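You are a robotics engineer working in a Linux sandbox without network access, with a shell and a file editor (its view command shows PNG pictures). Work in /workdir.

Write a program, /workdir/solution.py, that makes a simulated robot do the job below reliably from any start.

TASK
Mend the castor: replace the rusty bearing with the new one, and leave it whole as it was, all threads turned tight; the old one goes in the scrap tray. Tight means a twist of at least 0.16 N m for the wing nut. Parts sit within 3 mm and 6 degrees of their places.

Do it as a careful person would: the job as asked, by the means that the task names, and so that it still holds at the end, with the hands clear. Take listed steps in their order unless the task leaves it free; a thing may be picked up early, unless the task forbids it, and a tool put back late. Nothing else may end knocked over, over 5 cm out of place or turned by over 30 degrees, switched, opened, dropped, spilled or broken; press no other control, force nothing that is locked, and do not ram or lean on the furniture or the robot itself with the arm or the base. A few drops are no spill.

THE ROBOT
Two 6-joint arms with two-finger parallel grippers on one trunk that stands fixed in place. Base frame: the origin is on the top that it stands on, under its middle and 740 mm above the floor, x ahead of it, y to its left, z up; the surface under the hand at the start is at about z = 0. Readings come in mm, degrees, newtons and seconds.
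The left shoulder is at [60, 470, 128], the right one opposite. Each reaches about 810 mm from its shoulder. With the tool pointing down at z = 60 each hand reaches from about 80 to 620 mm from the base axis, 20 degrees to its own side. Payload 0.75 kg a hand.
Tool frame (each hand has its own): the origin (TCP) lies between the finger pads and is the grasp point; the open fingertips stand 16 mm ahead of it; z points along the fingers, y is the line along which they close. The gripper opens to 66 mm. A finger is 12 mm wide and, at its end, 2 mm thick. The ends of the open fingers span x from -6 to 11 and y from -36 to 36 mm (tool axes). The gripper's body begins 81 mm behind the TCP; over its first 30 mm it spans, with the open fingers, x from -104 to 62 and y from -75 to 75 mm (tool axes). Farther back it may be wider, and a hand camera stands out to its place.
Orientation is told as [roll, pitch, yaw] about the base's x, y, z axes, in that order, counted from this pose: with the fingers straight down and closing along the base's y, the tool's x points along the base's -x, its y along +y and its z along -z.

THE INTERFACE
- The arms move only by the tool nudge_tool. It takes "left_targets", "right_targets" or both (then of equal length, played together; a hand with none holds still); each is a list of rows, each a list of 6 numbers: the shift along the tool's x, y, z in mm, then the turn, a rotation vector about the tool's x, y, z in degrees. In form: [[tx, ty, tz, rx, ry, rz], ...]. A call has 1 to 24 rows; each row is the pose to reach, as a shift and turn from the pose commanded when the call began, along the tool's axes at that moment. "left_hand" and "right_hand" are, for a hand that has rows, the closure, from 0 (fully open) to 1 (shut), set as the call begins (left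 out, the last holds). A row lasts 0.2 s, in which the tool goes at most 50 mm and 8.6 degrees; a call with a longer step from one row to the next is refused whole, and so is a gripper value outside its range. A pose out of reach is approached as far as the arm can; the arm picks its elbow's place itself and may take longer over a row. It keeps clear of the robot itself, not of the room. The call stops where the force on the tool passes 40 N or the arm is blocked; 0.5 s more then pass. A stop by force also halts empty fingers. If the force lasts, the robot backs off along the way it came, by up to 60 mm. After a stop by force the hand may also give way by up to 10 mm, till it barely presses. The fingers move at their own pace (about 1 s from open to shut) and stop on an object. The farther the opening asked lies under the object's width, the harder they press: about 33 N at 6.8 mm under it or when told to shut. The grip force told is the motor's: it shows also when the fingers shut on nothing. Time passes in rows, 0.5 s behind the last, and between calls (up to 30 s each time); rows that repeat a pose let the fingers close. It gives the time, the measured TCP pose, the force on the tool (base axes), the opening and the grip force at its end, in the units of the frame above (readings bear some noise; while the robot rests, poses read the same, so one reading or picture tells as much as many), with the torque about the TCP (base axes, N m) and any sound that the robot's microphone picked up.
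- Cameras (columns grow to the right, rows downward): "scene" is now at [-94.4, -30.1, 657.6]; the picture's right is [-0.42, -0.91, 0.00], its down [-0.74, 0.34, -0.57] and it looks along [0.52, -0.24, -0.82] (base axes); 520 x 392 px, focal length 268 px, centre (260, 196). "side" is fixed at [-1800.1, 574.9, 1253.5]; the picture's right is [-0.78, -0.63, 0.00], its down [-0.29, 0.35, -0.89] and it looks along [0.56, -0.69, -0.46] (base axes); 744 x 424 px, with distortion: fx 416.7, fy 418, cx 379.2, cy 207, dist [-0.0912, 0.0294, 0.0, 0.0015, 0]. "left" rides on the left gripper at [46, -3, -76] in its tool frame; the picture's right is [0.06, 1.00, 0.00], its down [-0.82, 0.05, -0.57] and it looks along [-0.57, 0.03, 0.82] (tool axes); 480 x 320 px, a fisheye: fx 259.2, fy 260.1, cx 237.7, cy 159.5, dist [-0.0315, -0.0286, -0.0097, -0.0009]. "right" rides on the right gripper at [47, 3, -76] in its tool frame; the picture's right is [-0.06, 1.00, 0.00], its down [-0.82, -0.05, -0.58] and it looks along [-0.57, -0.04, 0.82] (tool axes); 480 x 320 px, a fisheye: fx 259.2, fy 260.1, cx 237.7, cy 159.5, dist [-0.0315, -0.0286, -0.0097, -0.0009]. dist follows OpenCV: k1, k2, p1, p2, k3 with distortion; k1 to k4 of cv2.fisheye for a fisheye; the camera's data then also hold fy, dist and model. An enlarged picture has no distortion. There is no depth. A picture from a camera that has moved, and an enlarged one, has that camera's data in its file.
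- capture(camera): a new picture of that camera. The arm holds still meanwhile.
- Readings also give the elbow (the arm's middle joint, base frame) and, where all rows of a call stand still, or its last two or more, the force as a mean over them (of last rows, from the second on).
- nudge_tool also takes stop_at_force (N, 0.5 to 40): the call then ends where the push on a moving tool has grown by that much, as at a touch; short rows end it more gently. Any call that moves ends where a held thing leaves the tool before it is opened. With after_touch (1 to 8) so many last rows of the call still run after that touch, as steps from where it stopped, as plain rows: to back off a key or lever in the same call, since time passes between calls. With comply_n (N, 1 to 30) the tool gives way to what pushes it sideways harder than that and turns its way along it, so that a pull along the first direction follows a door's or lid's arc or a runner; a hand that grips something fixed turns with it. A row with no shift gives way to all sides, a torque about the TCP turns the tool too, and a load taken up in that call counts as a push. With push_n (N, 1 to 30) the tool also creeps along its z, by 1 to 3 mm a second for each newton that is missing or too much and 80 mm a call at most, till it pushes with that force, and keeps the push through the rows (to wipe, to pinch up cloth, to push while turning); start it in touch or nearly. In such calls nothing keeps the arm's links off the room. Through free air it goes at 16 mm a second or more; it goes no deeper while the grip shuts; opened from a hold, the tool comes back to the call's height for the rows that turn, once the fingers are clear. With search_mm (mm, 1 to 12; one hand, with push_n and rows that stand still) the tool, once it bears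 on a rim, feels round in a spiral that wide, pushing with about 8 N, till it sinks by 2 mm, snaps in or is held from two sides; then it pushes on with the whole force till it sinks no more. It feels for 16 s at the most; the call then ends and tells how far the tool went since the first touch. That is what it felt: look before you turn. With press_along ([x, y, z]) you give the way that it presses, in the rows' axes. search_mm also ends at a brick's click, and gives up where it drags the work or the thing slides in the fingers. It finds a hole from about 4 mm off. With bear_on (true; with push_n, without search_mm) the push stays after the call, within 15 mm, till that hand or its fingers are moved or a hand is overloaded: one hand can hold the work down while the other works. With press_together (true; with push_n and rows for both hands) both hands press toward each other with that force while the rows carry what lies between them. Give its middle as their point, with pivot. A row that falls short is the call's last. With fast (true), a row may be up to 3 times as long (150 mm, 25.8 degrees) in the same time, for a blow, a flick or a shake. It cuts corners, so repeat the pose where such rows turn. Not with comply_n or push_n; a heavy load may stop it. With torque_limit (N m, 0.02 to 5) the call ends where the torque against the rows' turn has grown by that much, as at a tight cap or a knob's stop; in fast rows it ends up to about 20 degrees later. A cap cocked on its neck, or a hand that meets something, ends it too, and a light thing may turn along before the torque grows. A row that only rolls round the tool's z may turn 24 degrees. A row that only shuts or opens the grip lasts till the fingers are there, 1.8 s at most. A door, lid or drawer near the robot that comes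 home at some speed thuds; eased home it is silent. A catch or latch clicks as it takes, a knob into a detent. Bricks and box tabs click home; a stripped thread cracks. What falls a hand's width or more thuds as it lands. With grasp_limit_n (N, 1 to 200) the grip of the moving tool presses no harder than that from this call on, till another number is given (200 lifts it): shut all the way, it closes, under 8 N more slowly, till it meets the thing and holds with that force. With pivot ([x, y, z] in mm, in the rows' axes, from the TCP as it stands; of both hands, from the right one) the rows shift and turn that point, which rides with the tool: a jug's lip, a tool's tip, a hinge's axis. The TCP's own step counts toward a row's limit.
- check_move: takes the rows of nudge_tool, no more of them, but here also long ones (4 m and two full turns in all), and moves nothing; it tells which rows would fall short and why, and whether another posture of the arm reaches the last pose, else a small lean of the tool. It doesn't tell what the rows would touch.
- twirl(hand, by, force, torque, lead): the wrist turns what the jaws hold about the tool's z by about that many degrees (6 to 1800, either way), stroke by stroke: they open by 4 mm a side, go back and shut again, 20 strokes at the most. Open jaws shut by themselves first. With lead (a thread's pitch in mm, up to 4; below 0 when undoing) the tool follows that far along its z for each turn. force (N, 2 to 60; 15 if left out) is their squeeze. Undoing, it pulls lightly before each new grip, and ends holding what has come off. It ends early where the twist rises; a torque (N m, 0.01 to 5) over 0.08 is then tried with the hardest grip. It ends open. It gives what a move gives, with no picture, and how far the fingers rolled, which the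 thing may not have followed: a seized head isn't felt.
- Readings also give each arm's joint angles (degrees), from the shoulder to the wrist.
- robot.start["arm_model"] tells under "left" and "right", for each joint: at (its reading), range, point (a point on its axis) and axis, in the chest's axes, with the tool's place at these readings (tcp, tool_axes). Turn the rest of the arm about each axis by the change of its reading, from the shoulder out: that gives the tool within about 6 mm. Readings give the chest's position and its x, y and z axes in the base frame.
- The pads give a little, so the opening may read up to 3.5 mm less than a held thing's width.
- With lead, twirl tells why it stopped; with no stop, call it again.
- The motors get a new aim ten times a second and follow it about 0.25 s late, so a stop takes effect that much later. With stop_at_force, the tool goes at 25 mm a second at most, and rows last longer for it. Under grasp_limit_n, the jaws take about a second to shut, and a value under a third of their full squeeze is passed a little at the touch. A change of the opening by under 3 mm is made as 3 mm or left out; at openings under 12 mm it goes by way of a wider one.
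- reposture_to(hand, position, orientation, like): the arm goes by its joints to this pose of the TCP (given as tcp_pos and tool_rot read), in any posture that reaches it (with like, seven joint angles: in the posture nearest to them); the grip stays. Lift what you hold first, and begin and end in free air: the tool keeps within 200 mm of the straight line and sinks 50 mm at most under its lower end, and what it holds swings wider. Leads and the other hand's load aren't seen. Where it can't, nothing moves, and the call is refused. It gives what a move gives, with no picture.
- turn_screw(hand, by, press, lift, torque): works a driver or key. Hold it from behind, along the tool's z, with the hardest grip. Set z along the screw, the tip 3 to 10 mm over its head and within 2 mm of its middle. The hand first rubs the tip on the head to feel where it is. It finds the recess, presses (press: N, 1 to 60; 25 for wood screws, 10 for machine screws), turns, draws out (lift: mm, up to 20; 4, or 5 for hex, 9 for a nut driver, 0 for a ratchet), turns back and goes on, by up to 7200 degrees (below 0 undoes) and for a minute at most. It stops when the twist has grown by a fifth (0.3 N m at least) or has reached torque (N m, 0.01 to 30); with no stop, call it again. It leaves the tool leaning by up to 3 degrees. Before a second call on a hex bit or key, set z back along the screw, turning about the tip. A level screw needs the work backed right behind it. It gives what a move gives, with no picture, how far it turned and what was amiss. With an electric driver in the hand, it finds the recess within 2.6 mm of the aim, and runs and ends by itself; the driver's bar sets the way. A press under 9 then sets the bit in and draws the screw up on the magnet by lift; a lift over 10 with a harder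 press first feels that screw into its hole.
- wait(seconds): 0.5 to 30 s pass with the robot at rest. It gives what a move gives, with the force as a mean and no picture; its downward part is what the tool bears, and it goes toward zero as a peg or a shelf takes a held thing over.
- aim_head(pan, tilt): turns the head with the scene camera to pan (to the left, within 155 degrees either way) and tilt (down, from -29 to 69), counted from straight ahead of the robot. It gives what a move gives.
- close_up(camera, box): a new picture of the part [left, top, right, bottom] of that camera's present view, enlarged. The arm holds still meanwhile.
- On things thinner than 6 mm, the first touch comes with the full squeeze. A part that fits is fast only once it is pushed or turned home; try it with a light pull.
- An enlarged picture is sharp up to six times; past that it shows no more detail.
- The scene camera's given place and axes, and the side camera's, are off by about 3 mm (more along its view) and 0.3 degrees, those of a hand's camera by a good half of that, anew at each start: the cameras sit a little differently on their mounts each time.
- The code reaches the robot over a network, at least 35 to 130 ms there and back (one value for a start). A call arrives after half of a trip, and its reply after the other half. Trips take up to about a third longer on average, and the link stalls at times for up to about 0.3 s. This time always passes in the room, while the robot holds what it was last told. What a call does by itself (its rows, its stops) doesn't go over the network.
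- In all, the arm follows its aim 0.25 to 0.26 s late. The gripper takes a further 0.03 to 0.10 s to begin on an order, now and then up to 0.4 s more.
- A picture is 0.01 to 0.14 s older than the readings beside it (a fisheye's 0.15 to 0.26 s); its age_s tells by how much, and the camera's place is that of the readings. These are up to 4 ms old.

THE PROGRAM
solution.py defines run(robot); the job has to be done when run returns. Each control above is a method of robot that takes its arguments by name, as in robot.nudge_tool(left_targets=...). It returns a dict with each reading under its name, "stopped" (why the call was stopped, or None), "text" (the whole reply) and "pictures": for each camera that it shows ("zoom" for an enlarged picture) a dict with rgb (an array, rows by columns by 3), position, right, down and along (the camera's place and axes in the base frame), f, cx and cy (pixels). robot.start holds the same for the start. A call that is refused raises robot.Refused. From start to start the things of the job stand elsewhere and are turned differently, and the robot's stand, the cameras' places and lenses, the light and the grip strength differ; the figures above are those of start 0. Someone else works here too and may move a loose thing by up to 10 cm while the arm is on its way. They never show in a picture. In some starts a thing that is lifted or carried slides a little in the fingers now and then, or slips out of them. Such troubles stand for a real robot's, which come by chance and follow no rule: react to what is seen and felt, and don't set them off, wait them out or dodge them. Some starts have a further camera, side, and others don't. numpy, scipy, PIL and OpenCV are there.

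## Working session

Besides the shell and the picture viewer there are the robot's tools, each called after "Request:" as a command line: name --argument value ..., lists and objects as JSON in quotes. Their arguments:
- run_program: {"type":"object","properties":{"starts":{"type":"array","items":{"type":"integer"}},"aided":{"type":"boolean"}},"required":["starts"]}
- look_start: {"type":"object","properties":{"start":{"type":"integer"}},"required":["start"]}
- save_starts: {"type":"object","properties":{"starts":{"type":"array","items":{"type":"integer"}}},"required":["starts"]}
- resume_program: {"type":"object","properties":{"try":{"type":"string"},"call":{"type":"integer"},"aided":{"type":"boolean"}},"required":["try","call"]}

Start 0 reads:
clock: 0.0
left_tcp_pos: [300.6, 469.8, 362.2]
left_tool_rot: [0.0, 1.0, -0.4]
left_contact_force: [0.4, 0.0, 1.2]
left_ft_torque: [0.05, 0.02, -0.01]
left_finger_gap: 65.9
left_gripper_force: 0.0
left_joint angles: [0.1, -16.2, 0.0, 80.6, 0.0, 116.6, -0.3]
left_elbow: [33.9, 469.9, 433.1]
right_tcp_pos: [289.8, -302.3, 367.7]
right_tool_rot: [-0.6, 0.7, 0.2]
right_contact_force: [0.6, 0.2, 0.4]
right_ft_torque: [-0.04, 0.01, -0.02]
right_finger_gap: 65.9
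right_gripper_force: 0.1
right_joint angles: [36.2, -7.6, 0.0, 71.0, -0.1, 117.5, 35.9]
right_elbow: [76.0, -458.0, 433.0]
chest position: [0.0, 0.1, 127.9]
chest axes: [[1.0, 0.0004, 0.0], [-0.0004, 1.0, 0.0], [0.0, 0.0, 1.0]]
head pan, tilt: [-24.7, 55.0]
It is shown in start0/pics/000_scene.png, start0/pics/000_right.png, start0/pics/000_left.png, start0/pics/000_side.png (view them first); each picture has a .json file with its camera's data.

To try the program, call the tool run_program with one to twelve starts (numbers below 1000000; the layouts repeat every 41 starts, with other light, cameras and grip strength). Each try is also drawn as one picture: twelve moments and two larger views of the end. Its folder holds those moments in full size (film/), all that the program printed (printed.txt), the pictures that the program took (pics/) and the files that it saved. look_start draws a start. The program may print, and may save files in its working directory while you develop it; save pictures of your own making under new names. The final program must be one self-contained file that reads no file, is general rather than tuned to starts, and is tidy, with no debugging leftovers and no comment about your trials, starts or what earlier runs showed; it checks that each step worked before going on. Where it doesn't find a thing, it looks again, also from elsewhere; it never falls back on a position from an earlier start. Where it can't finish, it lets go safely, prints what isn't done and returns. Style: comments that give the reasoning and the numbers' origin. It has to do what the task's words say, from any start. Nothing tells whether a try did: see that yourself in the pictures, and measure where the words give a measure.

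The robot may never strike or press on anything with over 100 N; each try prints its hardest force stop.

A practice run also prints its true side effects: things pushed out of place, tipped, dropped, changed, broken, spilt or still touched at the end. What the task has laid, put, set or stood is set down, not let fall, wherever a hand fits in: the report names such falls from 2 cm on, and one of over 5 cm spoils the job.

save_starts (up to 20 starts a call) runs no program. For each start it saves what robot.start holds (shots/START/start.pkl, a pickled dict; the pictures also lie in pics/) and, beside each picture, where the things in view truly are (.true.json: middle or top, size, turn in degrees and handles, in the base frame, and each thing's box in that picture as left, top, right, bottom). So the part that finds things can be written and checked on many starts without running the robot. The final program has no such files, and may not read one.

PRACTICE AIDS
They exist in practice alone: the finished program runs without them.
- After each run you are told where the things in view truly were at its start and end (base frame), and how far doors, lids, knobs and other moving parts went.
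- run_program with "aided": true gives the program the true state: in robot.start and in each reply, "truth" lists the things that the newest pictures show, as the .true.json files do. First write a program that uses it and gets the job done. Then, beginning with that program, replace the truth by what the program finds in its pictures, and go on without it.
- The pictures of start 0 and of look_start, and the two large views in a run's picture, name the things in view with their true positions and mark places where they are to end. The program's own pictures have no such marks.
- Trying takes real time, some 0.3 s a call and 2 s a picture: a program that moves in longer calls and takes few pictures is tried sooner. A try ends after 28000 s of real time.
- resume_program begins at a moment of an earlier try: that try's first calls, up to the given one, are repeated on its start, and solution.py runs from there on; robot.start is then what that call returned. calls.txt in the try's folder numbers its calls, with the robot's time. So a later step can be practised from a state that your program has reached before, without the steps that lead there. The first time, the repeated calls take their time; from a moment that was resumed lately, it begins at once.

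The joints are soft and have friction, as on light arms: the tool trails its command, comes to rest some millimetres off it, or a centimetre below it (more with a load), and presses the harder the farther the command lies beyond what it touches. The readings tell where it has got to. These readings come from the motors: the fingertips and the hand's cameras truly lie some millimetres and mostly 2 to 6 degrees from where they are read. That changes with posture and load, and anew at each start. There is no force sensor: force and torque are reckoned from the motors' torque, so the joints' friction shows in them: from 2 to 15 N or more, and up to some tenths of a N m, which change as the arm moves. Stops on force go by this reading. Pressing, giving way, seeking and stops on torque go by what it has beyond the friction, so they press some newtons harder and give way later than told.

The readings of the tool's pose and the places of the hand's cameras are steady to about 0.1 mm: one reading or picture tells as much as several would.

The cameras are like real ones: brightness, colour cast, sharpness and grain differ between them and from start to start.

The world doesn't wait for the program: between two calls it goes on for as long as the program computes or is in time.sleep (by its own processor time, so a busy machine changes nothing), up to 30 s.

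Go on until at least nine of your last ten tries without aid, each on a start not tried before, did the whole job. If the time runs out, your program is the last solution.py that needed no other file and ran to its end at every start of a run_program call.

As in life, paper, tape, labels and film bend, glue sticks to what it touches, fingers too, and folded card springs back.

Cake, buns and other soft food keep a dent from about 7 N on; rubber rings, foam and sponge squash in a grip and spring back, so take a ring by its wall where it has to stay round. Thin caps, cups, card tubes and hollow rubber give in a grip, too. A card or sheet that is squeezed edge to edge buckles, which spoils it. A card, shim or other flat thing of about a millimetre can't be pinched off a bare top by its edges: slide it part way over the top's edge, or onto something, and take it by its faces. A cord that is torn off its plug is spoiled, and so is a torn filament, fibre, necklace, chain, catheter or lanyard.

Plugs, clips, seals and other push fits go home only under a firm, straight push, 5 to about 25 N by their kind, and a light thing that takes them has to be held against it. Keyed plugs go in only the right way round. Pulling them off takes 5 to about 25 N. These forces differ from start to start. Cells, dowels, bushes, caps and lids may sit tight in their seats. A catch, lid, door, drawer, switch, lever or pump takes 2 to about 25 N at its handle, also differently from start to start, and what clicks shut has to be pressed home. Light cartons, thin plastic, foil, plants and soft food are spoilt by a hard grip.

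```bash
cd /workdir; ls -laR . | head -50; for f in start0/pics/*.json; do echo $f; cat $f; echo; done; nproc; free -g; python3 --version
```

```text
.:
total 16
drwxr-xr-x  4 agent agent 4096 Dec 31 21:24 .
drwxr-xr-x 22 root  root  4096 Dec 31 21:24 ..
drwxr-xr-x  2 agent agent 4096 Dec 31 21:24 pics
drwxr-xr-x  3 agent agent 4096 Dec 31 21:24 start0

./pics:
total 8
drwxr-xr-x 2 agent agent 4096 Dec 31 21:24 .
drwxr-xr-x 4 agent agent 4096 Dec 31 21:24 ..

./start0:
total 12
drwxr-xr-x 3 agent agent 4096 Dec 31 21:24 .
drwxr-xr-x 4 agent agent 4096 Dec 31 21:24 ..
drwxr-xr-x 2 agent agent 4096 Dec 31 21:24 pics

./start0/pics:
total 1180
drwxr-xr-x 2 agent agent   4096 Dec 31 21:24 .
drwxr-xr-x 3 agent agent   4096 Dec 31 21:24 ..
-rw-r--r-- 1 agent agent    274 Jan  1  1970 000_left.json
-rw-r--r-- 1 agent agent 194552 Jan  1  1970 000_left.png
-rw-r--r-- 1 agent agent    276 Jan  1  1970 000_right.json
-rw-r--r-- 1 agent agent 221216 Jan  1  1970 000_right.png
-rw-r--r-- 1 agent agent    195 Jan  1  1970 000_scene.json
-rw-r--r-- 1 agent agent 329215 Jan  1  1970 000_scene.png
-rw-r--r-- 1 agent agent    274 Jan  1  1970 000_side.json
-rw-r--r-- 1 agent agent 427427 Jan  1  1970 000_side.png
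start0/pics/000_left.json
{"position": [255.7, 467.8, 440.2], "right": [-0.0527, 0.9986, 0.0021], "down": [0.8266, 0.0424, 0.5611], "along": [0.5602, 0.0313, -0.8278], "f": 259.2, "cx": 237.7, "cy": 159.5, "fy": 260.1, "dist": [-0.0315, -0.0286, -0.0097, -0.0009], "model": "fisheye", "age_s": 0.203}
start0/pics/000_right.json
{"position": [244.9, -298.4, 443.3], "right": [0.057, 0.9983, -0.0115], "down": [0.8235, -0.0405, 0.5659], "along": [0.5645, -0.0417, -0.8244], "f": 259.2, "cx": 237.7, "cy": 159.5, "fy": 260.1, "dist": [-0.0315, -0.0286, -0.0097, -0.0009], "model": "fisheye", "age_s": 0.195}
start0/pics/000_scene.json
{"position": [-94.4, -30.1, 657.6], "right": [-0.4168, -0.909, 0.0], "down": [-0.7445, 0.3414, -0.5737], "along": [0.5215, -0.2391, -0.8191], "f": 268.4, "cx": 260.0, "cy": 196.0, "age_s": 0.048}
start0/pics/000_side.json
{"position": [-1800.1, 574.9, 1253.5], "right": [-0.7757, -0.6311, 0.0], "down": [-0.2881, 0.3541, -0.8897], "along": [0.5615, -0.6902, -0.4565], "f": 416.7, "cx": 379.2, "cy": 207.0, "fy": 418.0, "dist": [-0.0912, 0.0294, 0.0, 0.0015, 0], "model": "radial", "age_s": 0.045}
2
               total        used        free      shared  buff/cache   available
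Mem:               3           0           3           0           0           3
Swap:              0           0           0
Python 3.13.15
```

View /workdir/start0/pics/000_scene.png

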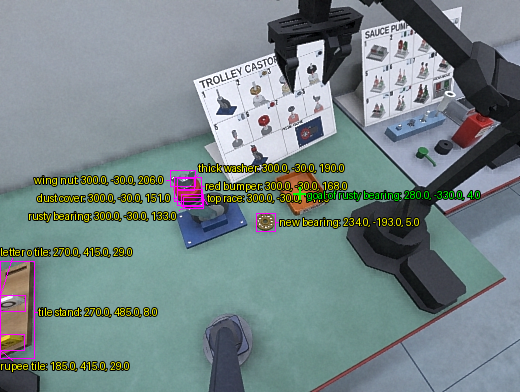

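View /workdir/start0/pics/000_right.png

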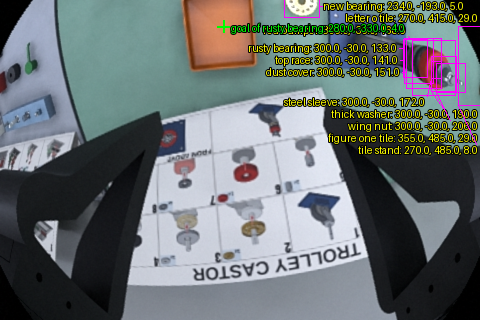

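View /workdir/start0/pics/000_left.png

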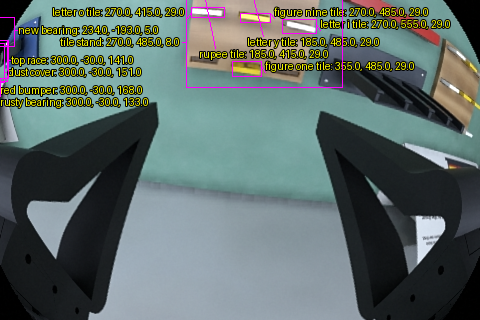

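View /workdir/start0/pics/000_side.png

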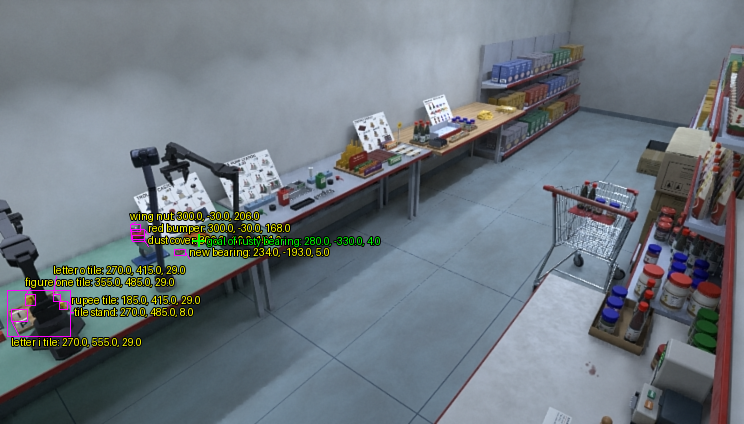

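Request:
save_starts --starts '[0,1,2,3,4,5,6,7,8,9,10,11,12,13,14,15,16,17,18,19]'

```text
shots/0: start.pkl, pics/000_scene.true.json, pics/000_right.true.json, pics/000_left.true.json, pics/000_side.true.json
shots/1: start.pkl, pics/000_scene.true.json, pics/000_right.true.json, pics/000_left.true.json, pics/000_side.true.json
shots/2: start.pkl, pics/000_scene.true.json, pics/000_right.true.json, pics/000_left.true.json, pics/000_side.true.json
shots/3: start.pkl, pics/000_scene.true.json, pics/000_right.true.json, pics/000_left.true.json, pics/000_side.true.json
shots/4: start.pkl, pics/000_scene.true.json, pics/000_right.true.json, pics/000_left.true.json, pics/000_side.true.json
shots/5: start.pkl, pics/000_scene.true.json, pics/000_right.true.json, pics/000_left.true.json, pics/000_side.true.json
shots/6: start.pkl, pics/000_scene.true.json, pics/000_right.true.json, pics/000_left.true.json, pics/000_side.true.json
shots/7: start.pkl, pics/000_scene.true.json, pics/000_right.true.json, pics/000_left.true.json, pics/000_side.true.json
shots/8: start.pkl, pics/000_scene.true.json, pics/000_right.true.json, pics/000_left.true.json, pics/000_side.true.json
shots/9: start.pkl, pics/000_scene.true.json, pics/000_right.true.json, pics/000_left.true.json, pics/000_side.true.json
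shots/10: start.pkl, pics/000_scene.true.json, pics/000_right.true.json, pics/000_left.true.json, pics/000_side.true.json
shots/11: start.pkl, pics/000_scene.true.json, pics/000_right.true.json, pics/000_left.true.json, pics/000_side.true.json
shots/12: start.pkl, pics/000_scene.true.json, pics/000_right.true.json, pics/000_left.true.json, pics/000_side.true.json
shots/13: start.pkl, pics/000_scene.true.json, pics/000_right.true.json, pics/000_left.true.json, pics/000_side.true.json
shots/14: start.pkl, pics/000_scene.true.json, pics/000_right.true.json, pics/000_left.true.json, pics/000_side.true.json
shots/15: start.pkl, pics/000_scene.true.json, pics/000_right.true.json, pics/000_left.true.json, pics/000_side.true.json
shots/16: start.pkl, pics/000_scene.true.json, pics/000_right.true.json, pics/000_left.true.json, pics/000_side.true.json
shots/17: start.pkl, pics/000_scene.true.json, pics/000_right.true.json, pics/000_left.true.json, pics/000_side.true.json
shots/18: start.pkl, pics/000_scene.true.json, pics/000_right.true.json, pics/000_left.true.json, pics/000_side.true.json
shots/19: start.pkl, pics/000_scene.true.json, pics/000_right.true.json, pics/000_left.true.json, pics/000_side.true.json
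```

```bash
cd /workdir; ls -R shots/0 shots/1; cat shots/0/pics/000_scene.true.json; echo; cat shots/0/pics/000_right.true.json; python3 -c "
import pickle,pprint
d=pickle.load(open('shots/0/start.pkl','rb'))
for k,v in d.items():
    if k=='pictures':
        for c,p in v.items(): print(c,{a:(b if a!='rgb' else b.shape) for a,b in p.items()})
    else: print(k, v)
"; pip list 2>/dev/null
```

```text
shots/0:
pics
start.pkl

shots/0/pics:
000_left.json
000_left.png
000_left.true.json
000_right.json
000_right.png
000_right.true.json
000_scene.json
000_scene.png
000_scene.true.json
000_side.json
000_side.png
000_side.true.json

shots/1:
pics
start.pkl

shots/1/pics:
000_left.json
000_left.png
000_left.true.json
000_right.json
000_right.png
000_right.true.json
000_scene.json
000_scene.png
000_scene.true.json
000_side.json
000_side.png
000_side.true.json
{"time_s": 0.0, "things": [{"name": "new bearing", "centre": [234.0, -193.0, 5.0], "size": [52.0, 52.0, 9.0], "yaw": 34.0, "tilt": 0, "foot_top_z": [0.0, 9.0], "box": [256, 213, 275, 231]}, {"name": "top race", "centre": [300.0, -30.0, 141.0], "size": [56.0, 56.0, 8.0], "yaw": -90.0, "tilt": 0, "foot_top_z": [137.0, 145.0], "box": [181, 194, 203, 206]}, {"name": "dust cover", "centre": [300.0, -30.0, 151.0], "size": [58.0, 58.0, 12.0], "yaw": -90.0, "tilt": 0, "foot_top_z": [145.0, 157.0], "box": [177, 189, 202, 205]}, {"name": "steel sleeve", "centre": [300.0, -30.0, 172.0], "size": [22.0, 22.0, 30.0], "yaw": -90.0, "tilt": 0, "foot_top_z": [157.0, 187.0]}, {"name": "red bumper", "centre": [300.0, -30.0, 168.0], "size": [58.0, 58.0, 22.0], "yaw": -90.0, "tilt": 0, "foot_top_z": [157.0, 179.0], "box": [174, 177, 201, 201]}, {"name": "thick washer", "centre": [300.0, -30.0, 190.0], "size": [36.0, 34.0, 6.0], "yaw": -90.0,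 "tilt": 0, "foot_top_z": [187.0, 193.0], "box": [177, 178, 194, 190]}, {"name": "wing nut", "centre": [300.0, -30.0, 206.0], "size": [51.0, 23.0, 24.0], "yaw": -90.0, "tilt": 0, "foot_top_z": [194.0, 218.0], "box": [170, 170, 195, 186]}, {"name": "rusty bearing", "centre": [300.0, -30.0, 133.0], "size": [52.0, 52.0, 9.0], "yaw": -90.0, "tilt": 0, "foot_top_z": [128.0, 137.0], "box": [183, 197, 203, 208]}, {"name": "castor scrap", "top": [280.0, -330.0, 4.0], "size": [104.0, 124.0], "yaw": -90.0}, {"name": "figure nine tile", "centre": [270.0, 485.0, 29.0], "size": [44.0, 8.0, 46.0], "yaw": -90.0, "tilt": 0, "foot_top_z": [6.0, 52.0]}, {"name": "figure one tile", "centre": [355.0, 485.0, 29.0], "size": [44.0, 8.0, 46.0], "yaw": -90.0, "tilt": 0, "foot_top_z": [6.0, 52.0]}, {"name": "letter o tile", "centre": [270.0, 415.0, 29.0], "size": [44.0, 8.0, 46.0], "yaw": -90.0, "tilt": 0, "foot_top_z": [6.0, 52.0], "box": [0, 295, 25, 311]}, {"name": "letter i tile", "centre": [270.0, 555.0, 29.0], "size": [44.0, 8.0, 46.0], "yaw": -90.0, "tilt": 0, "foot_top_z": [6.0, 52.0]}, {"name": "letter y tile", "centre": [185.0, 485.0, 29.0], "size": [44.0, 8.0, 46.0], "yaw": -90.0, "tilt": 0, "foot_top_z": [6.0, 52.0]}, {"name": "tile stand", "centre": [270.0, 485.0, 8.0], "size": [200.0, 200.0, 16.0], "yaw": -90.0, "tilt": 0, "foot_top_z": [0.0, 16.0], "box": [0, 261, 34, 358]}, {"name": "rupee tile", "centre": [185.0, 415.0, 29.0], "size": [44.0, 8.0, 46.0], "yaw": -90.0, "tilt": 0, "foot_top_z": [6.0, 52.0], "box": [0, 334, 24, 350]}]}
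{"time_s": 0.0, "things": [{"name": "new bearing", "centre": [234.0, -193.0, 5.0], "size": [52.0, 52.0, 9.0], "yaw": 34.0, "tilt": 0, "foot_top_z": [0.0, 9.0], "box": [284, -15, 319, 17]}, {"name": "top race", "centre": [300.0, -30.0, 141.0], "size": [56.0, 56.0, 8.0], "yaw": -90.0, "tilt": 0, "foot_top_z": [137.0, 145.0], "box": [404, 38, 433, 83]}, {"name": "dust cover", "centre": [300.0, -30.0, 151.0], "size": [58.0, 58.0, 12.0], "yaw": -90.0, "tilt": 0, "foot_top_z": [145.0, 157.0], "box": [406, 38, 441, 88]}, {"name": "steel sleeve", "centre": [300.0, -30.0, 172.0], "size": [22.0, 22.0, 30.0], "yaw": -90.0, "tilt": 0, "foot_top_z": [157.0, 187.0], "box": [431, 61, 441, 78]}, {"name": "red bumper", "centre": [300.0, -30.0, 168.0], "size": [58.0, 58.0, 22.0], "yaw": -90.0, "tilt": 0, "foot_top_z": [157.0, 179.0], "box": [412, 40, 455, 95]}, {"name": "thick washer", "centre": [300.0, -30.0, 190.0], "size": [36.0, 34.0, 6.0], "yaw": -90.0, "tilt": 0, "foot_top_z": [187.0, 193.0], "box": [431, 56, 456, 91]}, {"name": "wing nut", "centre": [300.0, -30.0, 206.0], "size": [51.0, 23.0, 24.0], "yaw": -90.0, "tilt": 0, "foot_top_z": [194.0, 218.0], "box": [436, 63, 465, 92]}, {"name": "rusty bearing", "centre": [300.0, -30.0, 133.0], "size": [52.0, 52.0, 9.0], "yaw": -90.0, "tilt": 0, "foot_top_z": [128.0, 137.0], "box": [403, 39, 427, 77]}, {"name": "castor scrap", "top": [280.0, -330.0, 4.0], "size": [104.0, 124.0], "yaw": -90.0}, {"name": "figure nine tile", "centre": [270.0, 485.0, 29.0], "size": [44.0, 8.0, 46.0], "yaw": -90.0, "tilt": 0, "foot_top_z": [6.0, 52.0]}, {"name": "figure one tile", "centre": [355.0, 485.0, 29.0], "size": [44.0, 8.0, 46.0], "yaw": -90.0, "tilt": 0, "foot_top_z": [6.0, 52.0], "box": [488, 92, 494, 102]}, {"name": "letter o tile", "centre": [270.0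, 415.0, 29.0], "size": [44.0, 8.0, 46.0], "yaw": -90.0, "tilt": 0, "foot_top_z": [6.0, 52.0], "box": [481, 64, 487, 72]}, {"name": "letter i tile", "centre": [270.0, 555.0, 29.0], "size": [44.0, 8.0, 46.0], "yaw": -90.0, "tilt": 0, "foot_top_z": [6.0, 52.0]}, {"name": "letter y tile", "centre": [185.0, 485.0, 29.0], "size": [44.0, 8.0, 46.0], "yaw": -90.0, "tilt": 0, "foot_top_z": [6.0, 52.0]}, {"name": "tile stand", "centre": [270.0, 485.0, 8.0], "size": [200.0, 200.0, 16.0], "yaw": -90.0, "tilt": 0, "foot_top_z": [0.0, 16.0], "box": [458, 26, 494, 105]}, {"name": "rupee tile", "centre": [185.0, 415.0, 29.0], "size": [44.0, 8.0, 46.0], "yaw": -90.0, "tilt": 0, "foot_top_z": [6.0, 52.0]}]}stopped None
text clock: 0.0
left_tcp_pos: [300.6, 469.8, 362.2]
left_tool_rot: [0.0, 1.0, -0.4]
left_contact_force: [0.4, 0.0, 1.2]
left_ft_torque: [0.05, 0.02, -0.01]
left_finger_gap: 65.9
left_gripper_force: 0.0
left_joint angles: [0.1, -16.2, 0.0, 80.6, 0.0, 116.6, -0.3]
left_elbow: [33.9, 469.9, 433.1]
right_tcp_pos: [289.8, -302.3, 367.7]
right_tool_rot: [-0.6, 0.7, 0.2]
right_contact_force: [0.6, 0.2, 0.4]
right_ft_torque: [-0.04, 0.01, -0.02]
right_finger_gap: 65.9
right_gripper_force: 0.1
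right_joint angles: [36.2, -7.6, 0.0, 71.0, -0.1, 117.5, 35.9]
right_elbow: [76.0, -458.0, 433.0]
chest position: [0.0, 0.1, 127.9]
chest axes: [[1.0, 0.0004, 0.0], [-0.0004, 1.0, 0.0], [0.0, 0.0, 1.0]]
head pan, tilt: [-24.7, 55.0]
clock 0.0
left_tcp_pos [300.6, 469.8, 362.2]
left_tool_rot [0.0, 1.0, -0.4]
left_contact_force [0.4, 0.0, 1.2]
left_ft_torque [0.05, 0.02, -0.01]
left_finger_gap 65.9
left_gripper_force 0.0
left_joint angles [0.1, -16.2, 0.0, 80.6, 0.0, 116.6, -0.3]
left_elbow [33.9, 469.9, 433.1]
right_tcp_pos [289.8, -302.3, 367.7]
right_tool_rot [-0.6, 0.7, 0.2]
right_contact_force [0.6, 0.2, 0.4]
right_ft_torque [-0.04, 0.01, -0.02]
right_finger_gap 65.9
right_gripper_force 0.1
right_joint angles [36.2, -7.6, 0.0, 71.0, -0.1, 117.5, 35.9]
right_elbow [76.0, -458.0, 433.0]
chest position [0.0, 0.1, 127.9]
chest axes [[1.0, 0.0004, 0.0], [-0.0004, 1.0, 0.0], [0.0, 0.0, 1.0]]
head pan, tilt [-24.7, 55.0]
scene {'position': array([-94.4, -30.1, 657.6]), 'right': array([-0.4168, -0.909 ,  0.    ]), 'down': array([-0.7445,  0.3414, -0.5737]), 'along': array([ 0.5215, -0.2391, -0.8191]), 'f': 268.4, 'cx': 260.0, 'cy': 196.0, 'age_s': 0.048, 'rgb': (392, 520, 3)}
right {'position': array([ 244.9, -298.4,  443.3]), 'right': array([ 0.057 ,  0.9983, -0.0115]), 'down': array([ 0.8235, -0.0405,  0.5659]), 'along': array([ 0.5645, -0.0417, -0.8244]), 'f': 259.2, 'cx': 237.7, 'cy': 159.5, 'fy': 260.1, 'dist': array([-0.0315, -0.0286, -0.0097, -0.0009]), 'model': 'fisheye', 'age_s': 0.195, 'rgb': (320, 480, 3)}
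left {'position': array([255.7, 467.8, 440.2]), 'right': array([-0.0527,  0.9986,  0.0021]), 'down': array([0.8266, 0.0424, 0.5611]), 'along': array([ 0.5602,  0.0313, -0.8278]), 'f': 259.2, 'cx': 237.7, 'cy': 159.5, 'fy': 260.1, 'dist': array([-0.0315, -0.0286, -0.0097, -0.0009]), 'model': 'fisheye', 'age_s': 0.203, 'rgb': (320, 480, 3)}
side {'position': array([-1800.1,   574.9,  1253.5]), 'right': array([-0.7757, -0.6311,  0.    ]), 'down': array([-0.2881,  0.3541, -0.8897]), 'along': array([ 0.5615, -0.6902, -0.4565]), 'f': 416.7, 'cx': 379.2, 'cy': 207.0, 'fy': 418.0, 'dist': array([-0.0912,  0.0294,  0.    ,  0.0015,  0.    ]), 'model': 'radial', 'age_s': 0.045, 'rgb': (424, 744, 3)}
arm_model {'left': {'at': [0.13, -16.16, 0.01, 80.64, -0.04, 116.58, -0.34], 'range': [[-175.0, 175.0], [-104.0, 70.0], [0.0, 0.0], [2.0, 178.0], [-175.0, 175.0], [-105.0, 126.0], [-175.0, 175.0]], 'point': [[60.0, 470.0, -48.0], [60.0, 470.0, 0.0], [60.0, 470.0, 0.0], [33.7, 470.1, 304.8], [214.2, 469.7, 390.9], [304.5, 469.5, 434.0], [302.5, 469.5, 329.3]], 'axis': [[0.0, 0.0, -1.0], [0.0022, 1.0, 0.0], [0.0, 0.0, 0.0], [0.0022, 1.0, 0.0], [-0.9025, 0.002, -0.4308], [0.0019, 1.0, 0.0006], [0.0185, -0.0006, 0.9998]], 'slides': [False, False, False, False, False, False, False], 'tcp': [300.8, 469.6, 234.3], 'tool_axes': [[-0.9998, 0.0071, 0.0177], [0.0071, 1.0, 0.0005], [-0.0177, 0.0006, -0.9998]]}, 'right': {'at': [36.21, -7.57, 0.0, 71.02, -0.11, 117.53, 35.94], 'range': [[-175.0, 175.0], [-104.0, 70.0], [0.0, 0.0], [2.0, 178.0], [-175.0, 175.0], [-105.0, 126.0], [-175.0, 175.0]], 'point': [[60.0, -470.0, -48.0], [60.0, -470.0, 0.0], [60.0, -470.0, 0.0], [75.7, -458.5, 305.3], [220.1, -352.8, 394.7], [292.2, -299.9, 439.4], [290.9, -301.1, 334.7]], 'axis': [[0.0, 0.0, 1.0], [-0.5908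, 0.8068, 0.0], [0.0, 0.0, 0.0], [-0.5908, 0.8068, 0.0], [0.7217, 0.5285, 0.4471], [-0.5901, 0.8073, -0.0017], [-0.0127, -0.0114, -0.9999]], 'slides': [False, False, False, False, False, False, False], 'tcp': [289.8, -302.2, 239.7], 'tool_axes': [[-0.9999, -0.003, 0.012], [-0.0031, 0.9999, -0.0113], [-0.0119, -0.0114, -0.9999]]}}
```

Request:
save_starts --starts '[20,21,22,23,24,25,26,27,28,29,30,31,32,33,34,35,36,37,38,39]'

```text
shots/20: start.pkl, pics/000_scene.true.json, pics/000_right.true.json, pics/000_left.true.json, pics/000_side.true.json
shots/21: start.pkl, pics/000_scene.true.json, pics/000_right.true.json, pics/000_left.true.json, pics/000_side.true.json
shots/22: start.pkl, pics/000_scene.true.json, pics/000_right.true.json, pics/000_left.true.json, pics/000_side.true.json
shots/23: start.pkl, pics/000_scene.true.json, pics/000_right.true.json, pics/000_left.true.json, pics/000_side.true.json
shots/24: start.pkl, pics/000_scene.true.json, pics/000_right.true.json, pics/000_left.true.json, pics/000_side.true.json
shots/25: start.pkl, pics/000_scene.true.json, pics/000_right.true.json, pics/000_left.true.json, pics/000_side.true.json
shots/26: start.pkl, pics/000_scene.true.json, pics/000_right.true.json, pics/000_left.true.json, pics/000_side.true.json
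shots/27: start.pkl, pics/000_scene.true.json, pics/000_right.true.json, pics/000_left.true.json, pics/000_side.true.json
shots/28: start.pkl, pics/000_scene.true.json, pics/000_right.true.json, pics/000_left.true.json, pics/000_side.true.json
shots/29: start.pkl, pics/000_scene.true.json, pics/000_right.true.json, pics/000_left.true.json, pics/000_side.true.json
shots/30: start.pkl, pics/000_scene.true.json, pics/000_right.true.json, pics/000_left.true.json, pics/000_side.true.json
shots/31: start.pkl, pics/000_scene.true.json, pics/000_right.true.json, pics/000_left.true.json, pics/000_side.true.json
shots/32: start.pkl, pics/000_scene.true.json, pics/000_right.true.json, pics/000_left.true.json, pics/000_side.true.json
shots/33: start.pkl, pics/000_scene.true.json, pics/000_right.true.json, pics/000_left.true.json, pics/000_side.true.json
shots/34: start.pkl, pics/000_scene.true.json, pics/000_right.true.json, pics/000_left.true.json, pics/000_side.true.json
shots/35: start.pkl, pics/000_scene.true.json, pics/000_right.true.json, pics/000_left.true.json, pics/000_side.true.json
shots/36: start.pkl, pics/000_scene.true.json, pics/000_right.true.json, pics/000_left.true.json, pics/000_side.true.json
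shots/37: start.pkl, pics/000_scene.true.json, pics/000_right.true.json, pics/000_left.true.json, pics/000_side.true.json
shots/38: start.pkl, pics/000_scene.true.json, pics/000_right.true.json, pics/000_left.true.json, pics/000_side.true.json
shots/39: start.pkl, pics/000_scene.true.json, pics/000_right.true.json, pics/000_left.true.json, pics/000_side.true.json
```

```bash
cd /workdir; python3 -c "import numpy,scipy,cv2,PIL;print(numpy.__version__,scipy.__version__,cv2.__version__,PIL.__version__)"; python3 -c "import matplotlib" ; python3 -c "import sklearn"; python3 -c "import torch"; which gcc g++ cc; cat > /workdir/t1.py <<'E'
import json,pickle,glob
for s in range(40):
    T={}
    for f in glob.glob(f'shots/{s}/pics/*.true.json'):
        for t in json.load(open(f))['things']: T[t['name']]=t
    d=pickle.load(open(f'shots/{s}/start.pkl','rb'))
    print(s,list(d['pictures']),d['left_tcp_pos'],d['right_tcp_pos'],d['head pan, tilt'],d['pictures']['scene']['position'],d['pictures']['scene']['f'],d['chest position'])
    for n,t in T.items():
        if 'tile' in n: continue
        print('    ',n,t.get('centre',t.get('top')),t['size'],t['yaw'],t.get('foot_top_z'))
E
python3 t1.py | head -150
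```

```text
2.3.5 1.16.1 4.12.0 12.3.0
0 ['scene', 'right', 'left', 'side'] [300.6, 469.8, 362.2] [289.8, -302.3, 367.7] [-24.7, 55.0] [-94.4 -30.1 657.6] 268.4 [0.0, 0.1, 127.9]
     new bearing [234.0, -193.0, 5.0] [52.0, 52.0, 9.0] 34.0 [0.0, 9.0]
     top race [300.0, -30.0, 141.0] [56.0, 56.0, 8.0] -90.0 [137.0, 145.0]
     dust cover [300.0, -30.0, 151.0] [58.0, 58.0, 12.0] -90.0 [145.0, 157.0]
     steel sleeve [300.0, -30.0, 172.0] [22.0, 22.0, 30.0] -90.0 [157.0, 187.0]
     red bumper [300.0, -30.0, 168.0] [58.0, 58.0, 22.0] -90.0 [157.0, 179.0]
     thick washer [300.0, -30.0, 190.0] [36.0, 34.0, 6.0] -90.0 [187.0, 193.0]
     wing nut [300.0, -30.0, 206.0] [51.0, 23.0, 24.0] -90.0 [194.0, 218.0]
     rusty bearing [300.0, -30.0, 133.0] [52.0, 52.0, 9.0] -90.0 [128.0, 137.0]
     castor scrap [280.0, -330.0, 4.0] [104.0, 124.0] -90.0 None
1 ['scene', 'right', 'left', 'side'] [300.2, 470.9, 324.2] [300.4, -469.8, 324.1] [-3.9, 63.2] [-97.3  -4.2 648. ] 257.6 [-0.1, -0.1, 128.0]
     new bearing [126.0, -77.0, 5.0] [52.0, 52.0, 9.0] 18.0 [0.0, 9.0]
     top race [350.0, 70.0, 141.0] [56.0, 56.0, 8.0] -90.0 [137.0, 145.0]
     dust cover [350.0, 70.0, 151.0] [58.0, 58.0, 12.0] -90.0 [145.0, 157.0]
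     steel sleeve [350.0, 70.0, 172.0] [22.0, 22.0, 30.0] -90.0 [157.0, 187.0]
     red bumper [350.0, 70.0, 168.0] [58.0, 58.0, 22.0] -90.0 [157.0, 179.0]
     thick washer [350.0, 70.0, 190.0] [36.0, 34.0, 6.0] -90.0 [187.0, 193.0]
     wing nut [350.0, 70.0, 206.0] [51.0, 23.0, 24.0] -90.0 [194.0, 218.0]
     rusty bearing [350.0, 70.0, 133.0] [52.0, 52.0, 9.0] -90.0 [128.0, 137.0]
     castor scrap [330.0, -230.0, 4.0] [104.0, 124.0] -90.0 None
2 ['scene', 'right', 'left', 'side'] [300.3, 470.4, 324.0] [300.1, -470.1, 323.8] [-5.0, 49.6] [-82.7  -6.8 664.4] 244.1 [0.0, -0.1, 127.9]
     new bearing [378.0, -104.0, 5.0] [52.0, 52.0, 9.0] 12.0 [0.0, 9.0]
     top race [350.0, 70.0, 141.0] [56.0, 56.0, 8.0] -90.0 [137.0, 145.0]
     dust cover [350.0, 70.0, 151.0] [58.0, 58.0, 12.0] -90.0 [145.0, 157.0]
     steel sleeve [350.0, 70.0, 172.0] [22.0, 22.0, 30.0] -90.0 [157.0, 187.0]
     red bumper [350.0, 70.0, 168.0] [58.0, 58.0, 22.0] -90.0 [157.0, 179.0]
     thick washer [350.0, 70.0, 190.0] [36.0, 34.0, 6.0] -90.0 [187.0, 193.0]
     wing nut [350.0, 70.0, 206.0] [51.0, 23.0, 24.0] -90.0 [194.0, 218.0]
     rusty bearing [350.0, 70.0, 133.0] [52.0, 52.0, 9.0] -90.0 [128.0, 137.0]
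     castor scrap [232.0, -83.0, 4.0] [104.0, 124.0] 68.0 None
3 ['scene', 'right', 'left', 'side'] [304.5, 181.3, 366.2] [300.1, -470.5, 324.5] [-6.4, 59.2] [-92.9  -7.5 652.5] 248.0 [-0.2, 0.0, 128.1]
     new bearing [170.0, -10.0, 5.0] [52.0, 52.0, 9.0] 173.0 [0.0, 9.0]
     top race [350.0, 70.0, 141.0] [56.0, 56.0, 8.0] -90.0 [137.0, 145.0]
     dust cover [350.0, 70.0, 151.0] [58.0, 58.0, 12.0] -90.0 [145.0, 157.0]
     red bumper [350.0, 70.0, 168.0] [58.0, 58.0, 22.0] -90.0 [157.0, 179.0]
     thick washer [350.0, 70.0, 190.0] [36.0, 34.0, 6.0] -90.0 [187.0, 193.0]
     wing nut [350.0, 70.0, 206.0] [51.0, 23.0, 24.0] -90.0 [194.0, 218.0]
     rusty bearing [350.0, 70.0, 133.0] [52.0, 52.0, 9.0] -90.0 [128.0, 137.0]
     castor scrap [293.0, -207.0, 4.0] [104.0, 124.0] 140.0 None
     valve ball [410.0, -650.0, 44.0] [12.0, 12.0, 12.0] -90.0 [38.0, 50.0]
     green pump head [277.0, -660.0, 14.0] [32.0, 78.0, 27.0] -90.0 [0.0, 27.0]
     pump spring [410.0, -705.0, 34.0] [16.0, 16.0, 30.0] -90.0 [19.0, 49.0]
     screw collar [290.0, -745.0, 14.0] [45.0, 43.0, 28.0] -90.0 [0.0, 28.0]
     scrap tray [293.0, -207.0, 14.0] [110.0, 130.0, 28.0] 140.0 [0.0, 28.0]
     draining block [410.0, -735.0, 20.0] [220.0, 50.0, 40.0] -90.0 [0.0, 40.0]
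     pump plunger [410.0, -760.0, 41.0] [17.0, 17.0, 54.0] -90.0 [14.0, 68.0]
4 ['scene', 'right', 'left', 'side'] [255.2, 138.6, 366.6] [300.3, -470.0, 324.1] [-15.9, 45.7] [-82.3 -22.1 670.1] 212.3 [-0.2, -0.2, 128.0]
     new bearing [242.0, -70.0, 5.0] [52.0, 52.0, 9.0] 57.0 [0.0, 9.0]
     top race [400.0, 70.0, 141.0] [56.0, 56.0, 8.0] -90.0 [137.0, 145.0]
     dust cover [400.0, 70.0, 151.0] [58.0, 58.0, 12.0] -90.0 [145.0, 157.0]
     steel sleeve [400.0, 70.0, 172.0] [22.0, 22.0, 30.0] -90.0 [157.0, 187.0]
     red bumper [400.0, 70.0, 168.0] [58.0, 58.0, 22.0] -90.0 [157.0, 179.0]
     thick washer [400.0, 70.0, 190.0] [36.0, 34.0, 6.0] -90.0 [187.0, 193.0]
     wing nut [400.0, 70.0, 206.0] [51.0, 23.0, 24.0] -90.0 [194.0, 218.0]
     rusty bearing [400.0, 70.0, 133.0] [52.0, 52.0, 9.0] -90.0 [128.0, 137.0]
     castor scrap [380.0, -230.0, 4.0] [104.0, 124.0] -90.0 None
     green pump head [327.0, -660.0, 14.0] [32.0, 78.0, 27.0] -90.0 [0.0, 27.0]
     valve ball [460.0, -650.0, 44.0] [12.0, 12.0, 12.0] -90.0 [38.0, 50.0]
     scrap tray [380.0, -230.0, 14.0] [110.0, 130.0, 28.0] -90.0 [0.0, 28.0]
     pump spring [460.0, -705.0, 34.0] [16.0, 16.0, 30.0] -90.0 [19.0, 49.0]
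     screw collar [340.0, -745.0, 14.0] [45.0, 43.0, 28.0] -90.0 [0.0, 28.0]
     leaflet [601.0, -261.0, 133.0] [420.0, 193.0, 265.0] -100.0 [0.0, 265.0]
     draining block [460.0, -735.0, 20.0] [220.0, 50.0, 40.0] -90.0 [0.0, 40.0]
5 ['scene', 'right', 'left', 'side'] [300.7, 470.0, 361.2] [285.8, -209.1, 366.8] [-38.6, 56.4] [-104.7  -44.1  655.9] 199.8 [0.1, 0.1, 128.1]
     new bearing [301.0, -219.0, 5.0] [52.0, 52.0, 9.0] 149.0 [0.0, 9.0]
     top race [300.0, -30.0, 141.0] [56.0, 56.0, 8.0] -90.0 [137.0, 145.0]
     dust cover [300.0, -30.0, 151.0] [58.0, 58.0, 12.0] -90.0 [145.0, 157.0]
     red bumper [300.0, -30.0, 168.0] [58.0, 58.0, 22.0] -90.0 [157.0, 179.0]
     thick washer [300.0, -30.0, 190.0] [36.0, 34.0, 6.0] -90.0 [187.0, 193.0]
     wing nut [300.0, -30.0, 206.0] [51.0, 23.0, 24.0] -90.0 [194.0, 218.0]
     rusty bearing [300.0, -30.0, 133.0] [52.0, 52.0, 9.0] -90.0 [128.0, 137.0]
     castor scrap [128.0, -183.0, 4.0] [104.0, 124.0] -123.0 None
6 ['scene', 'right', 'left', 'side'] [251.9, 143.3, 366.5] [300.4, -469.8, 324.1] [-6.2, 53.8] [-87.1  -7.9 659.2] 199.9 [-0.1, -0.2, 128.0]
     new bearing [217.0, 66.0, 5.0] [52.0, 52.0, 9.0] 87.0 [0.0, 9.0]
     top race [350.0, 70.0, 141.0] [56.0, 56.0, 8.0] -90.0 [137.0, 145.0]
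     dust cover [350.0, 70.0, 151.0] [58.0, 58.0, 12.0] -90.0 [145.0, 157.0]
     red bumper [350.0, 70.0, 168.0] [58.0, 58.0, 22.0] -90.0 [157.0, 179.0]
     thick washer [350.0, 70.0, 190.0] [36.0, 34.0, 6.0] -90.0 [187.0, 193.0]
     wing nut [350.0, 70.0, 206.0] [51.0, 23.0, 24.0] -90.0 [194.0, 218.0]
     rusty bearing [350.0, 70.0, 133.0] [52.0, 52.0, 9.0] -90.0 [128.0, 137.0]
     castor scrap [198.0, -42.0, 4.0] [104.0, 124.0] 97.0 None
     green pump head [277.0, -660.0, 14.0] [32.0, 78.0, 27.0] -90.0 [0.0, 27.0]
     pump spring [410.0, -705.0, 34.0] [16.0, 16.0, 30.0] -90.0 [19.0, 49.0]
     leaflet [530.0, -251.0, 133.0] [420.0, 193.0, 265.0] -110.0 [0.0, 265.0]
     scrap tray [198.0, -42.0, 14.0] [110.0, 130.0, 28.0] 97.0 [0.0, 28.0]
     screw collar [290.0, -745.0, 14.0] [45.0, 43.0, 28.0] -90.0 [0.0, 28.0]
     draining block [410.0, -735.0, 20.0] [220.0, 50.0, 40.0] -90.0 [0.0, 40.0]
     pump plunger [410.0, -760.0, 41.0] [17.0, 17.0, 54.0] -90.0 [14.0, 68.0]
7 ['scene', 'right', 'left', 'side'] [300.7, 469.2, 361.2] [257.8, -131.6, 365.9] [-5.3, 53.9] [-87.   -6.8 659.1] 254.6 [0.1, 0.0, 128.0]
     new bearing [295.0, -99.0, 5.0] [52.0, 52.0, 9.0] 19.0 [0.0, 9.0]
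     top race [350.0, 70.0, 141.0] [56.0, 56.0, 8.0] -90.0 [137.0, 145.0]
     dust cover [350.0, 70.0, 151.0] [58.0, 58.0, 12.0] -90.0 [145.0, 157.0]
     steel sleeve [350.0, 70.0, 172.0] [22.0, 22.0, 30.0] -90.0 [157.0, 187.0]
     red bumper [350.0, 70.0, 168.0] [58.0, 58.0, 22.0] -90.0 [157.0, 179.0]
     thick washer [350.0, 70.0, 190.0] [36.0, 34.0, 6.0] -90.0 [187.0, 193.0]
     wing nut [350.0, 70.0, 206.0] [51.0, 23.0, 24.0] -90.0 [194.0, 218.0]
     rusty bearing [350.0, 70.0, 133.0] [52.0, 52.0, 9.0] -90.0 [128.0, 137.0]
     castor scrap [330.0, -230.0, 4.0] [104.0, 124.0] -90.0 None
8 ['scene', 'right', 'left', 'side'] [300.3, 469.2, 323.9] [300.1, -469.7, 324.4] [-12.7, 48.9] [-83.9 -17.1 665.6] 240.8 [-0.1, 0.1, 128.0]
     new bearing [231.0, 91.0, 5.0] [52.0, 52.0, 9.0] -177.0 [0.0, 9.0]
     top race [350.0, 70.0, 141.0] [56.0, 56.0, 8.0] -90.0 [137.0, 145.0]
     dust cover [350.0, 70.0, 151.0] [58.0, 58.0, 12.0] -90.0 [145.0, 157.0]
     steel sleeve [350.0, 70.0, 172.0] [22.0, 22.0, 30.0] -90.0 [157.0, 187.0]
     red bumper [350.0, 70.0, 168.0] [58.0, 58.0, 22.0] -90.0 [157.0, 179.0]
     thick washer [350.0, 70.0, 190.0] [36.0, 34.0, 6.0] -90.0 [187.0, 193.0]
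     wing nut [350.0, 70.0, 206.0] [51.0, 23.0, 24.0] -90.0 [194.0, 218.0]
     rusty bearing [350.0, 70.0, 133.0] [52.0, 52.0, 9.0] -90.0 [128.0, 137.0]
     castor scrap [330.0, -230.0, 4.0] [104.0, 124.0] -90.0 None
9 ['scene', 'right', 'left', 'side'] [256.9, 134.5, 366.7] [300.2, -470.2, 324.6] [-12.9, 52.6] [-87.4 -16.5 660.6] 233.1 [0.1, -0.0, 128.2]
     new bearing [246.0, 31.0, 5.0] [52.0, 52.0, 9.0] 128.0 [0.0, 9.0]
     top race [400.0, 70.0, 141.0] [56.0, 56.0, 8.0] -90.0 [137.0, 145.0]
     dust cover [400.0, 70.0, 151.0] [58.0, 58.0, 12.0] -90.0 [145.0, 157.0]
     red bumper [400.0, 70.0, 168.0] [58.0, 58.0, 22.0] -90.0 [157.0, 179.0]
     thick washer [400.0, 70.0, 190.0] [36.0, 34.0, 6.0] -90.0 [187.0, 193.0]
     wing nut [400.0, 70.0, 206.0] [51.0, 23.0, 24.0] -90.0 [194.0, 218.0]
     rusty bearing [400.0, 70.0, 133.0] [52.0, 52.0, 9.0] -90.0 [128.0, 137.0]
     castor scrap [287.0, -211.0, 4.0] [104.0, 124.0] 179.0 None
     green pump head [327.0, -660.0, 14.0] [32.0, 78.0, 27.0] -90.0 [0.0, 27.0]
     pump spring [460.0, -705.0, 34.0] [16.0, 16.0, 30.0] -90.0 [19.0, 49.0]
     scrap tray [287.0, -211.0, 14.0] [110.0, 130.0, 28.0] 179.0 [0.0, 28.0]
     screw collar [340.0, -745.0, 14.0] [45.0, 43.0, 28.0] -90.0 [0.0, 28.0]
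     leaflet [573.0, -265.0, 133.0] [420.0, 193.0, 265.0] -96.0 [0.0, 265.0]
     draining block [460.0, -735.0, 20.0] [220.0, 50.0, 40.0] -90.0 [0.0, 40.0]
     pump plunger [460.0, -760.0, 41.0] [17.0, 17.0, 54.0] -90.0 [14.0, 68.0]
10 ['scene', 'right', 'left', 'side'] [301.5, 186.6, 366.4] [300.2, -469.5, 324.1] [-2.8, 54.3] [-87.3  -3.6 658.5] 270.2 [-0.2, -0.2, 128.0]
     new bearing [243.0, 62.0, 5.0] [52.0, 52.0, 9.0] -71.0 [0.0, 9.0]
     top race [350.0, 70.0, 141.0] [56.0, 56.0, 8.0] -90.0 [137.0, 145.0]
     dust cover [350.0, 70.0, 151.0] [58.0, 58.0, 12.0] -90.0 [145.0, 157.0]
     red bumper [350.0, 70.0, 168.0] [58.0, 58.0, 22.0] -90.0 [157.0, 179.0]
     thick washer [350.0, 70.0, 190.0] [36.0, 34.0, 6.0] -90.0 [187.0, 193.0]
     wing nut [350.0, 70.0, 206.0] [51.0, 23.0, 24.0] -90.0 [194.0, 218.0]
     rusty bearing [350.0, 70.0, 133.0] [52.0, 52.0, 9.0] -90.0 [128.0, 137.0]
     castor scrap [311.0, -158.0, 4.0] [104.0, 124.0] 107.0 None
     green pump head [277.0, -660.0, 14.0] [32.0, 78.0, 27.0] -90.0 [0.0, 27.0]
     pump spring [410.0, -705.0, 34.0] [16.0, 16.0, 30.0] -90.0 [19.0, 49.0]
     leaflet [555.0, -249.0, 133.0] [420.0, 193.0, 265.0] -85.0 [0.0, 265.0]
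     screw collar [290.0, -745.0, 14.0] [45.0, 43.0, 28.0] -90.0 [0.0, 28.0]
     draining block [410.0, -735.0, 20.0] [220.0, 50.0, 40.0] -90.0 [0.0, 40.0]
     pump plunger [410.0, -760.0, 41.0] [17.0, 17.0, 54.0] -90.0 [14.0, 68.0]
     scrap tray [311.0, -158.0, 14.0] [110.0, 130.0, 28.0] 107.0 [0.0, 28.0]
11 ['scene', 'right', 'left', 'side'] [301.1, 469.8, 362.1] [248.6, -147.9, 366.5] [-21.0, 62.3] [-100.3  -22.9  648.9] 210.7 [0.1, -0.1, 128.0]
     new bearing [191.0, -237.0, 5.0] [52.0, 52.0, 9.0] 100.0 [0.0, 9.0]
     top race [350.0, 20.0, 141.0] [56.0, 56.0, 8.0] -90.0 [137.0, 145.0]
     dust cover [350.0, 20.0, 151.0] [58.0, 58.0, 12.0] -90.0 [145.0, 157.0]
     steel sleeve [350.0, 20.0, 172.0] [22.0, 22.0, 30.0] -90.0 [157.0, 187.0]
     red bumper [350.0, 20.0, 168.0] [58.0, 58.0, 22.0] -90.0 [157.0, 179.0]
     thick washer [350.0, 20.0, 190.0] [36.0, 34.0, 6.0] -90.0 [187.0, 193.0]
     wing nut [350.0, 20.0, 206.0] [51.0, 23.0, 24.0] -90.0 [194.0, 218.0]
     rusty bearing [350.0, 20.0, 133.0] [52.0, 52.0, 9.0] -90.0 [128.0, 137.0]
     castor scrap [315.0, -187.0, 4.0] [104.0, 124.0] -175.0 NoneTraceback (most recent call last):
  File "<string>", line 1, in <module>
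    import matplotlib
ModuleNotFoundError: No module named 'matplotlib'
Traceback (most recent call last):
  File "<string>", line 1, in <module>
    import sklearn
ModuleNotFoundError: No module named 'sklearn'
Traceback (most recent call last):
  File "<string>", line 1, in <module>
    import torch
ModuleNotFoundError: No module named 'torch'
which: no gcc in (/usr/local/sbin:/usr/local/bin:/usr/sbin:/usr/bin:/sbin:/bin)
which: no g++ in (/usr/local/sbin:/usr/local/bin:/usr/sbin:/usr/bin:/sbin:/bin)
which: no cc in (/usr/local/sbin:/usr/local/bin:/usr/sbin:/usr/bin:/sbin:/bin)
Traceback (most recent call last):
  File "/workdir/t1.py", line 10, in <module>
    print('    ',n,t.get('centre',t.get('top')),t['size'],t['yaw'],t.get('foot_top_z'))
    ~~~~~^^^^^^^^^^^^^^^^^^^^^^^^^^^^^^^^^^^^^^^^^^^^^^^^^^^^^^^^^^^^^^^^^^^^^^^^^^^^^^
BrokenPipeError: [Errno 32] Broken pipe
```

Request:
save_starts --starts '[40,41,42,43,44,45,46,47,48,49,50,51,52,53,54,55,56,57,58,59]'

```text
shots/40: start.pkl, pics/000_scene.true.json, pics/000_right.true.json, pics/000_left.true.json, pics/000_side.true.json
shots/41: start.pkl, pics/000_scene.true.json, pics/000_right.true.json, pics/000_left.true.json, pics/000_side.true.json
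shots/42: start.pkl, pics/000_scene.true.json, pics/000_right.true.json, pics/000_left.true.json, pics/000_side.true.json
shots/43: start.pkl, pics/000_scene.true.json, pics/000_right.true.json, pics/000_left.true.json, pics/000_side.true.json
shots/44: start.pkl, pics/000_scene.true.json, pics/000_right.true.json, pics/000_left.true.json, pics/000_side.true.json
shots/45: start.pkl, pics/000_scene.true.json, pics/000_right.true.json, pics/000_left.true.json, pics/000_side.true.json
shots/46: start.pkl, pics/000_scene.true.json, pics/000_right.true.json, pics/000_left.true.json, pics/000_side.true.json
shots/47: start.pkl, pics/000_scene.true.json, pics/000_right.true.json, pics/000_left.true.json, pics/000_side.true.json
shots/48: start.pkl, pics/000_scene.true.json, pics/000_right.true.json, pics/000_left.true.json, pics/000_side.true.json
shots/49: start.pkl, pics/000_scene.true.json, pics/000_right.true.json, pics/000_left.true.json, pics/000_side.true.json
shots/50: start.pkl, pics/000_scene.true.json, pics/000_right.true.json, pics/000_left.true.json, pics/000_side.true.json
shots/51: start.pkl, pics/000_scene.true.json, pics/000_right.true.json, pics/000_left.true.json, pics/000_side.true.json
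shots/52: start.pkl, pics/000_scene.true.json, pics/000_right.true.json, pics/000_left.true.json, pics/000_side.true.json
shots/53: start.pkl, pics/000_scene.true.json, pics/000_right.true.json, pics/000_left.true.json, pics/000_side.true.json
shots/54: start.pkl, pics/000_scene.true.json, pics/000_right.true.json, pics/000_left.true.json, pics/000_side.true.json
shots/55: start.pkl, pics/000_scene.true.json, pics/000_right.true.json, pics/000_left.true.json, pics/000_side.true.json
shots/56: start.pkl, pics/000_scene.true.json, pics/000_right.true.json, pics/000_left.true.json, pics/000_side.true.json
shots/57: start.pkl, pics/000_scene.true.json, pics/000_right.true.json, pics/000_left.true.json, pics/000_side.true.json
shots/58: start.pkl, pics/000_scene.true.json, pics/000_right.true.json, pics/000_left.true.json, pics/000_side.true.json
shots/59: start.pkl, pics/000_scene.true.json, pics/000_right.true.json, pics/000_left.true.json, pics/000_side.true.json
```

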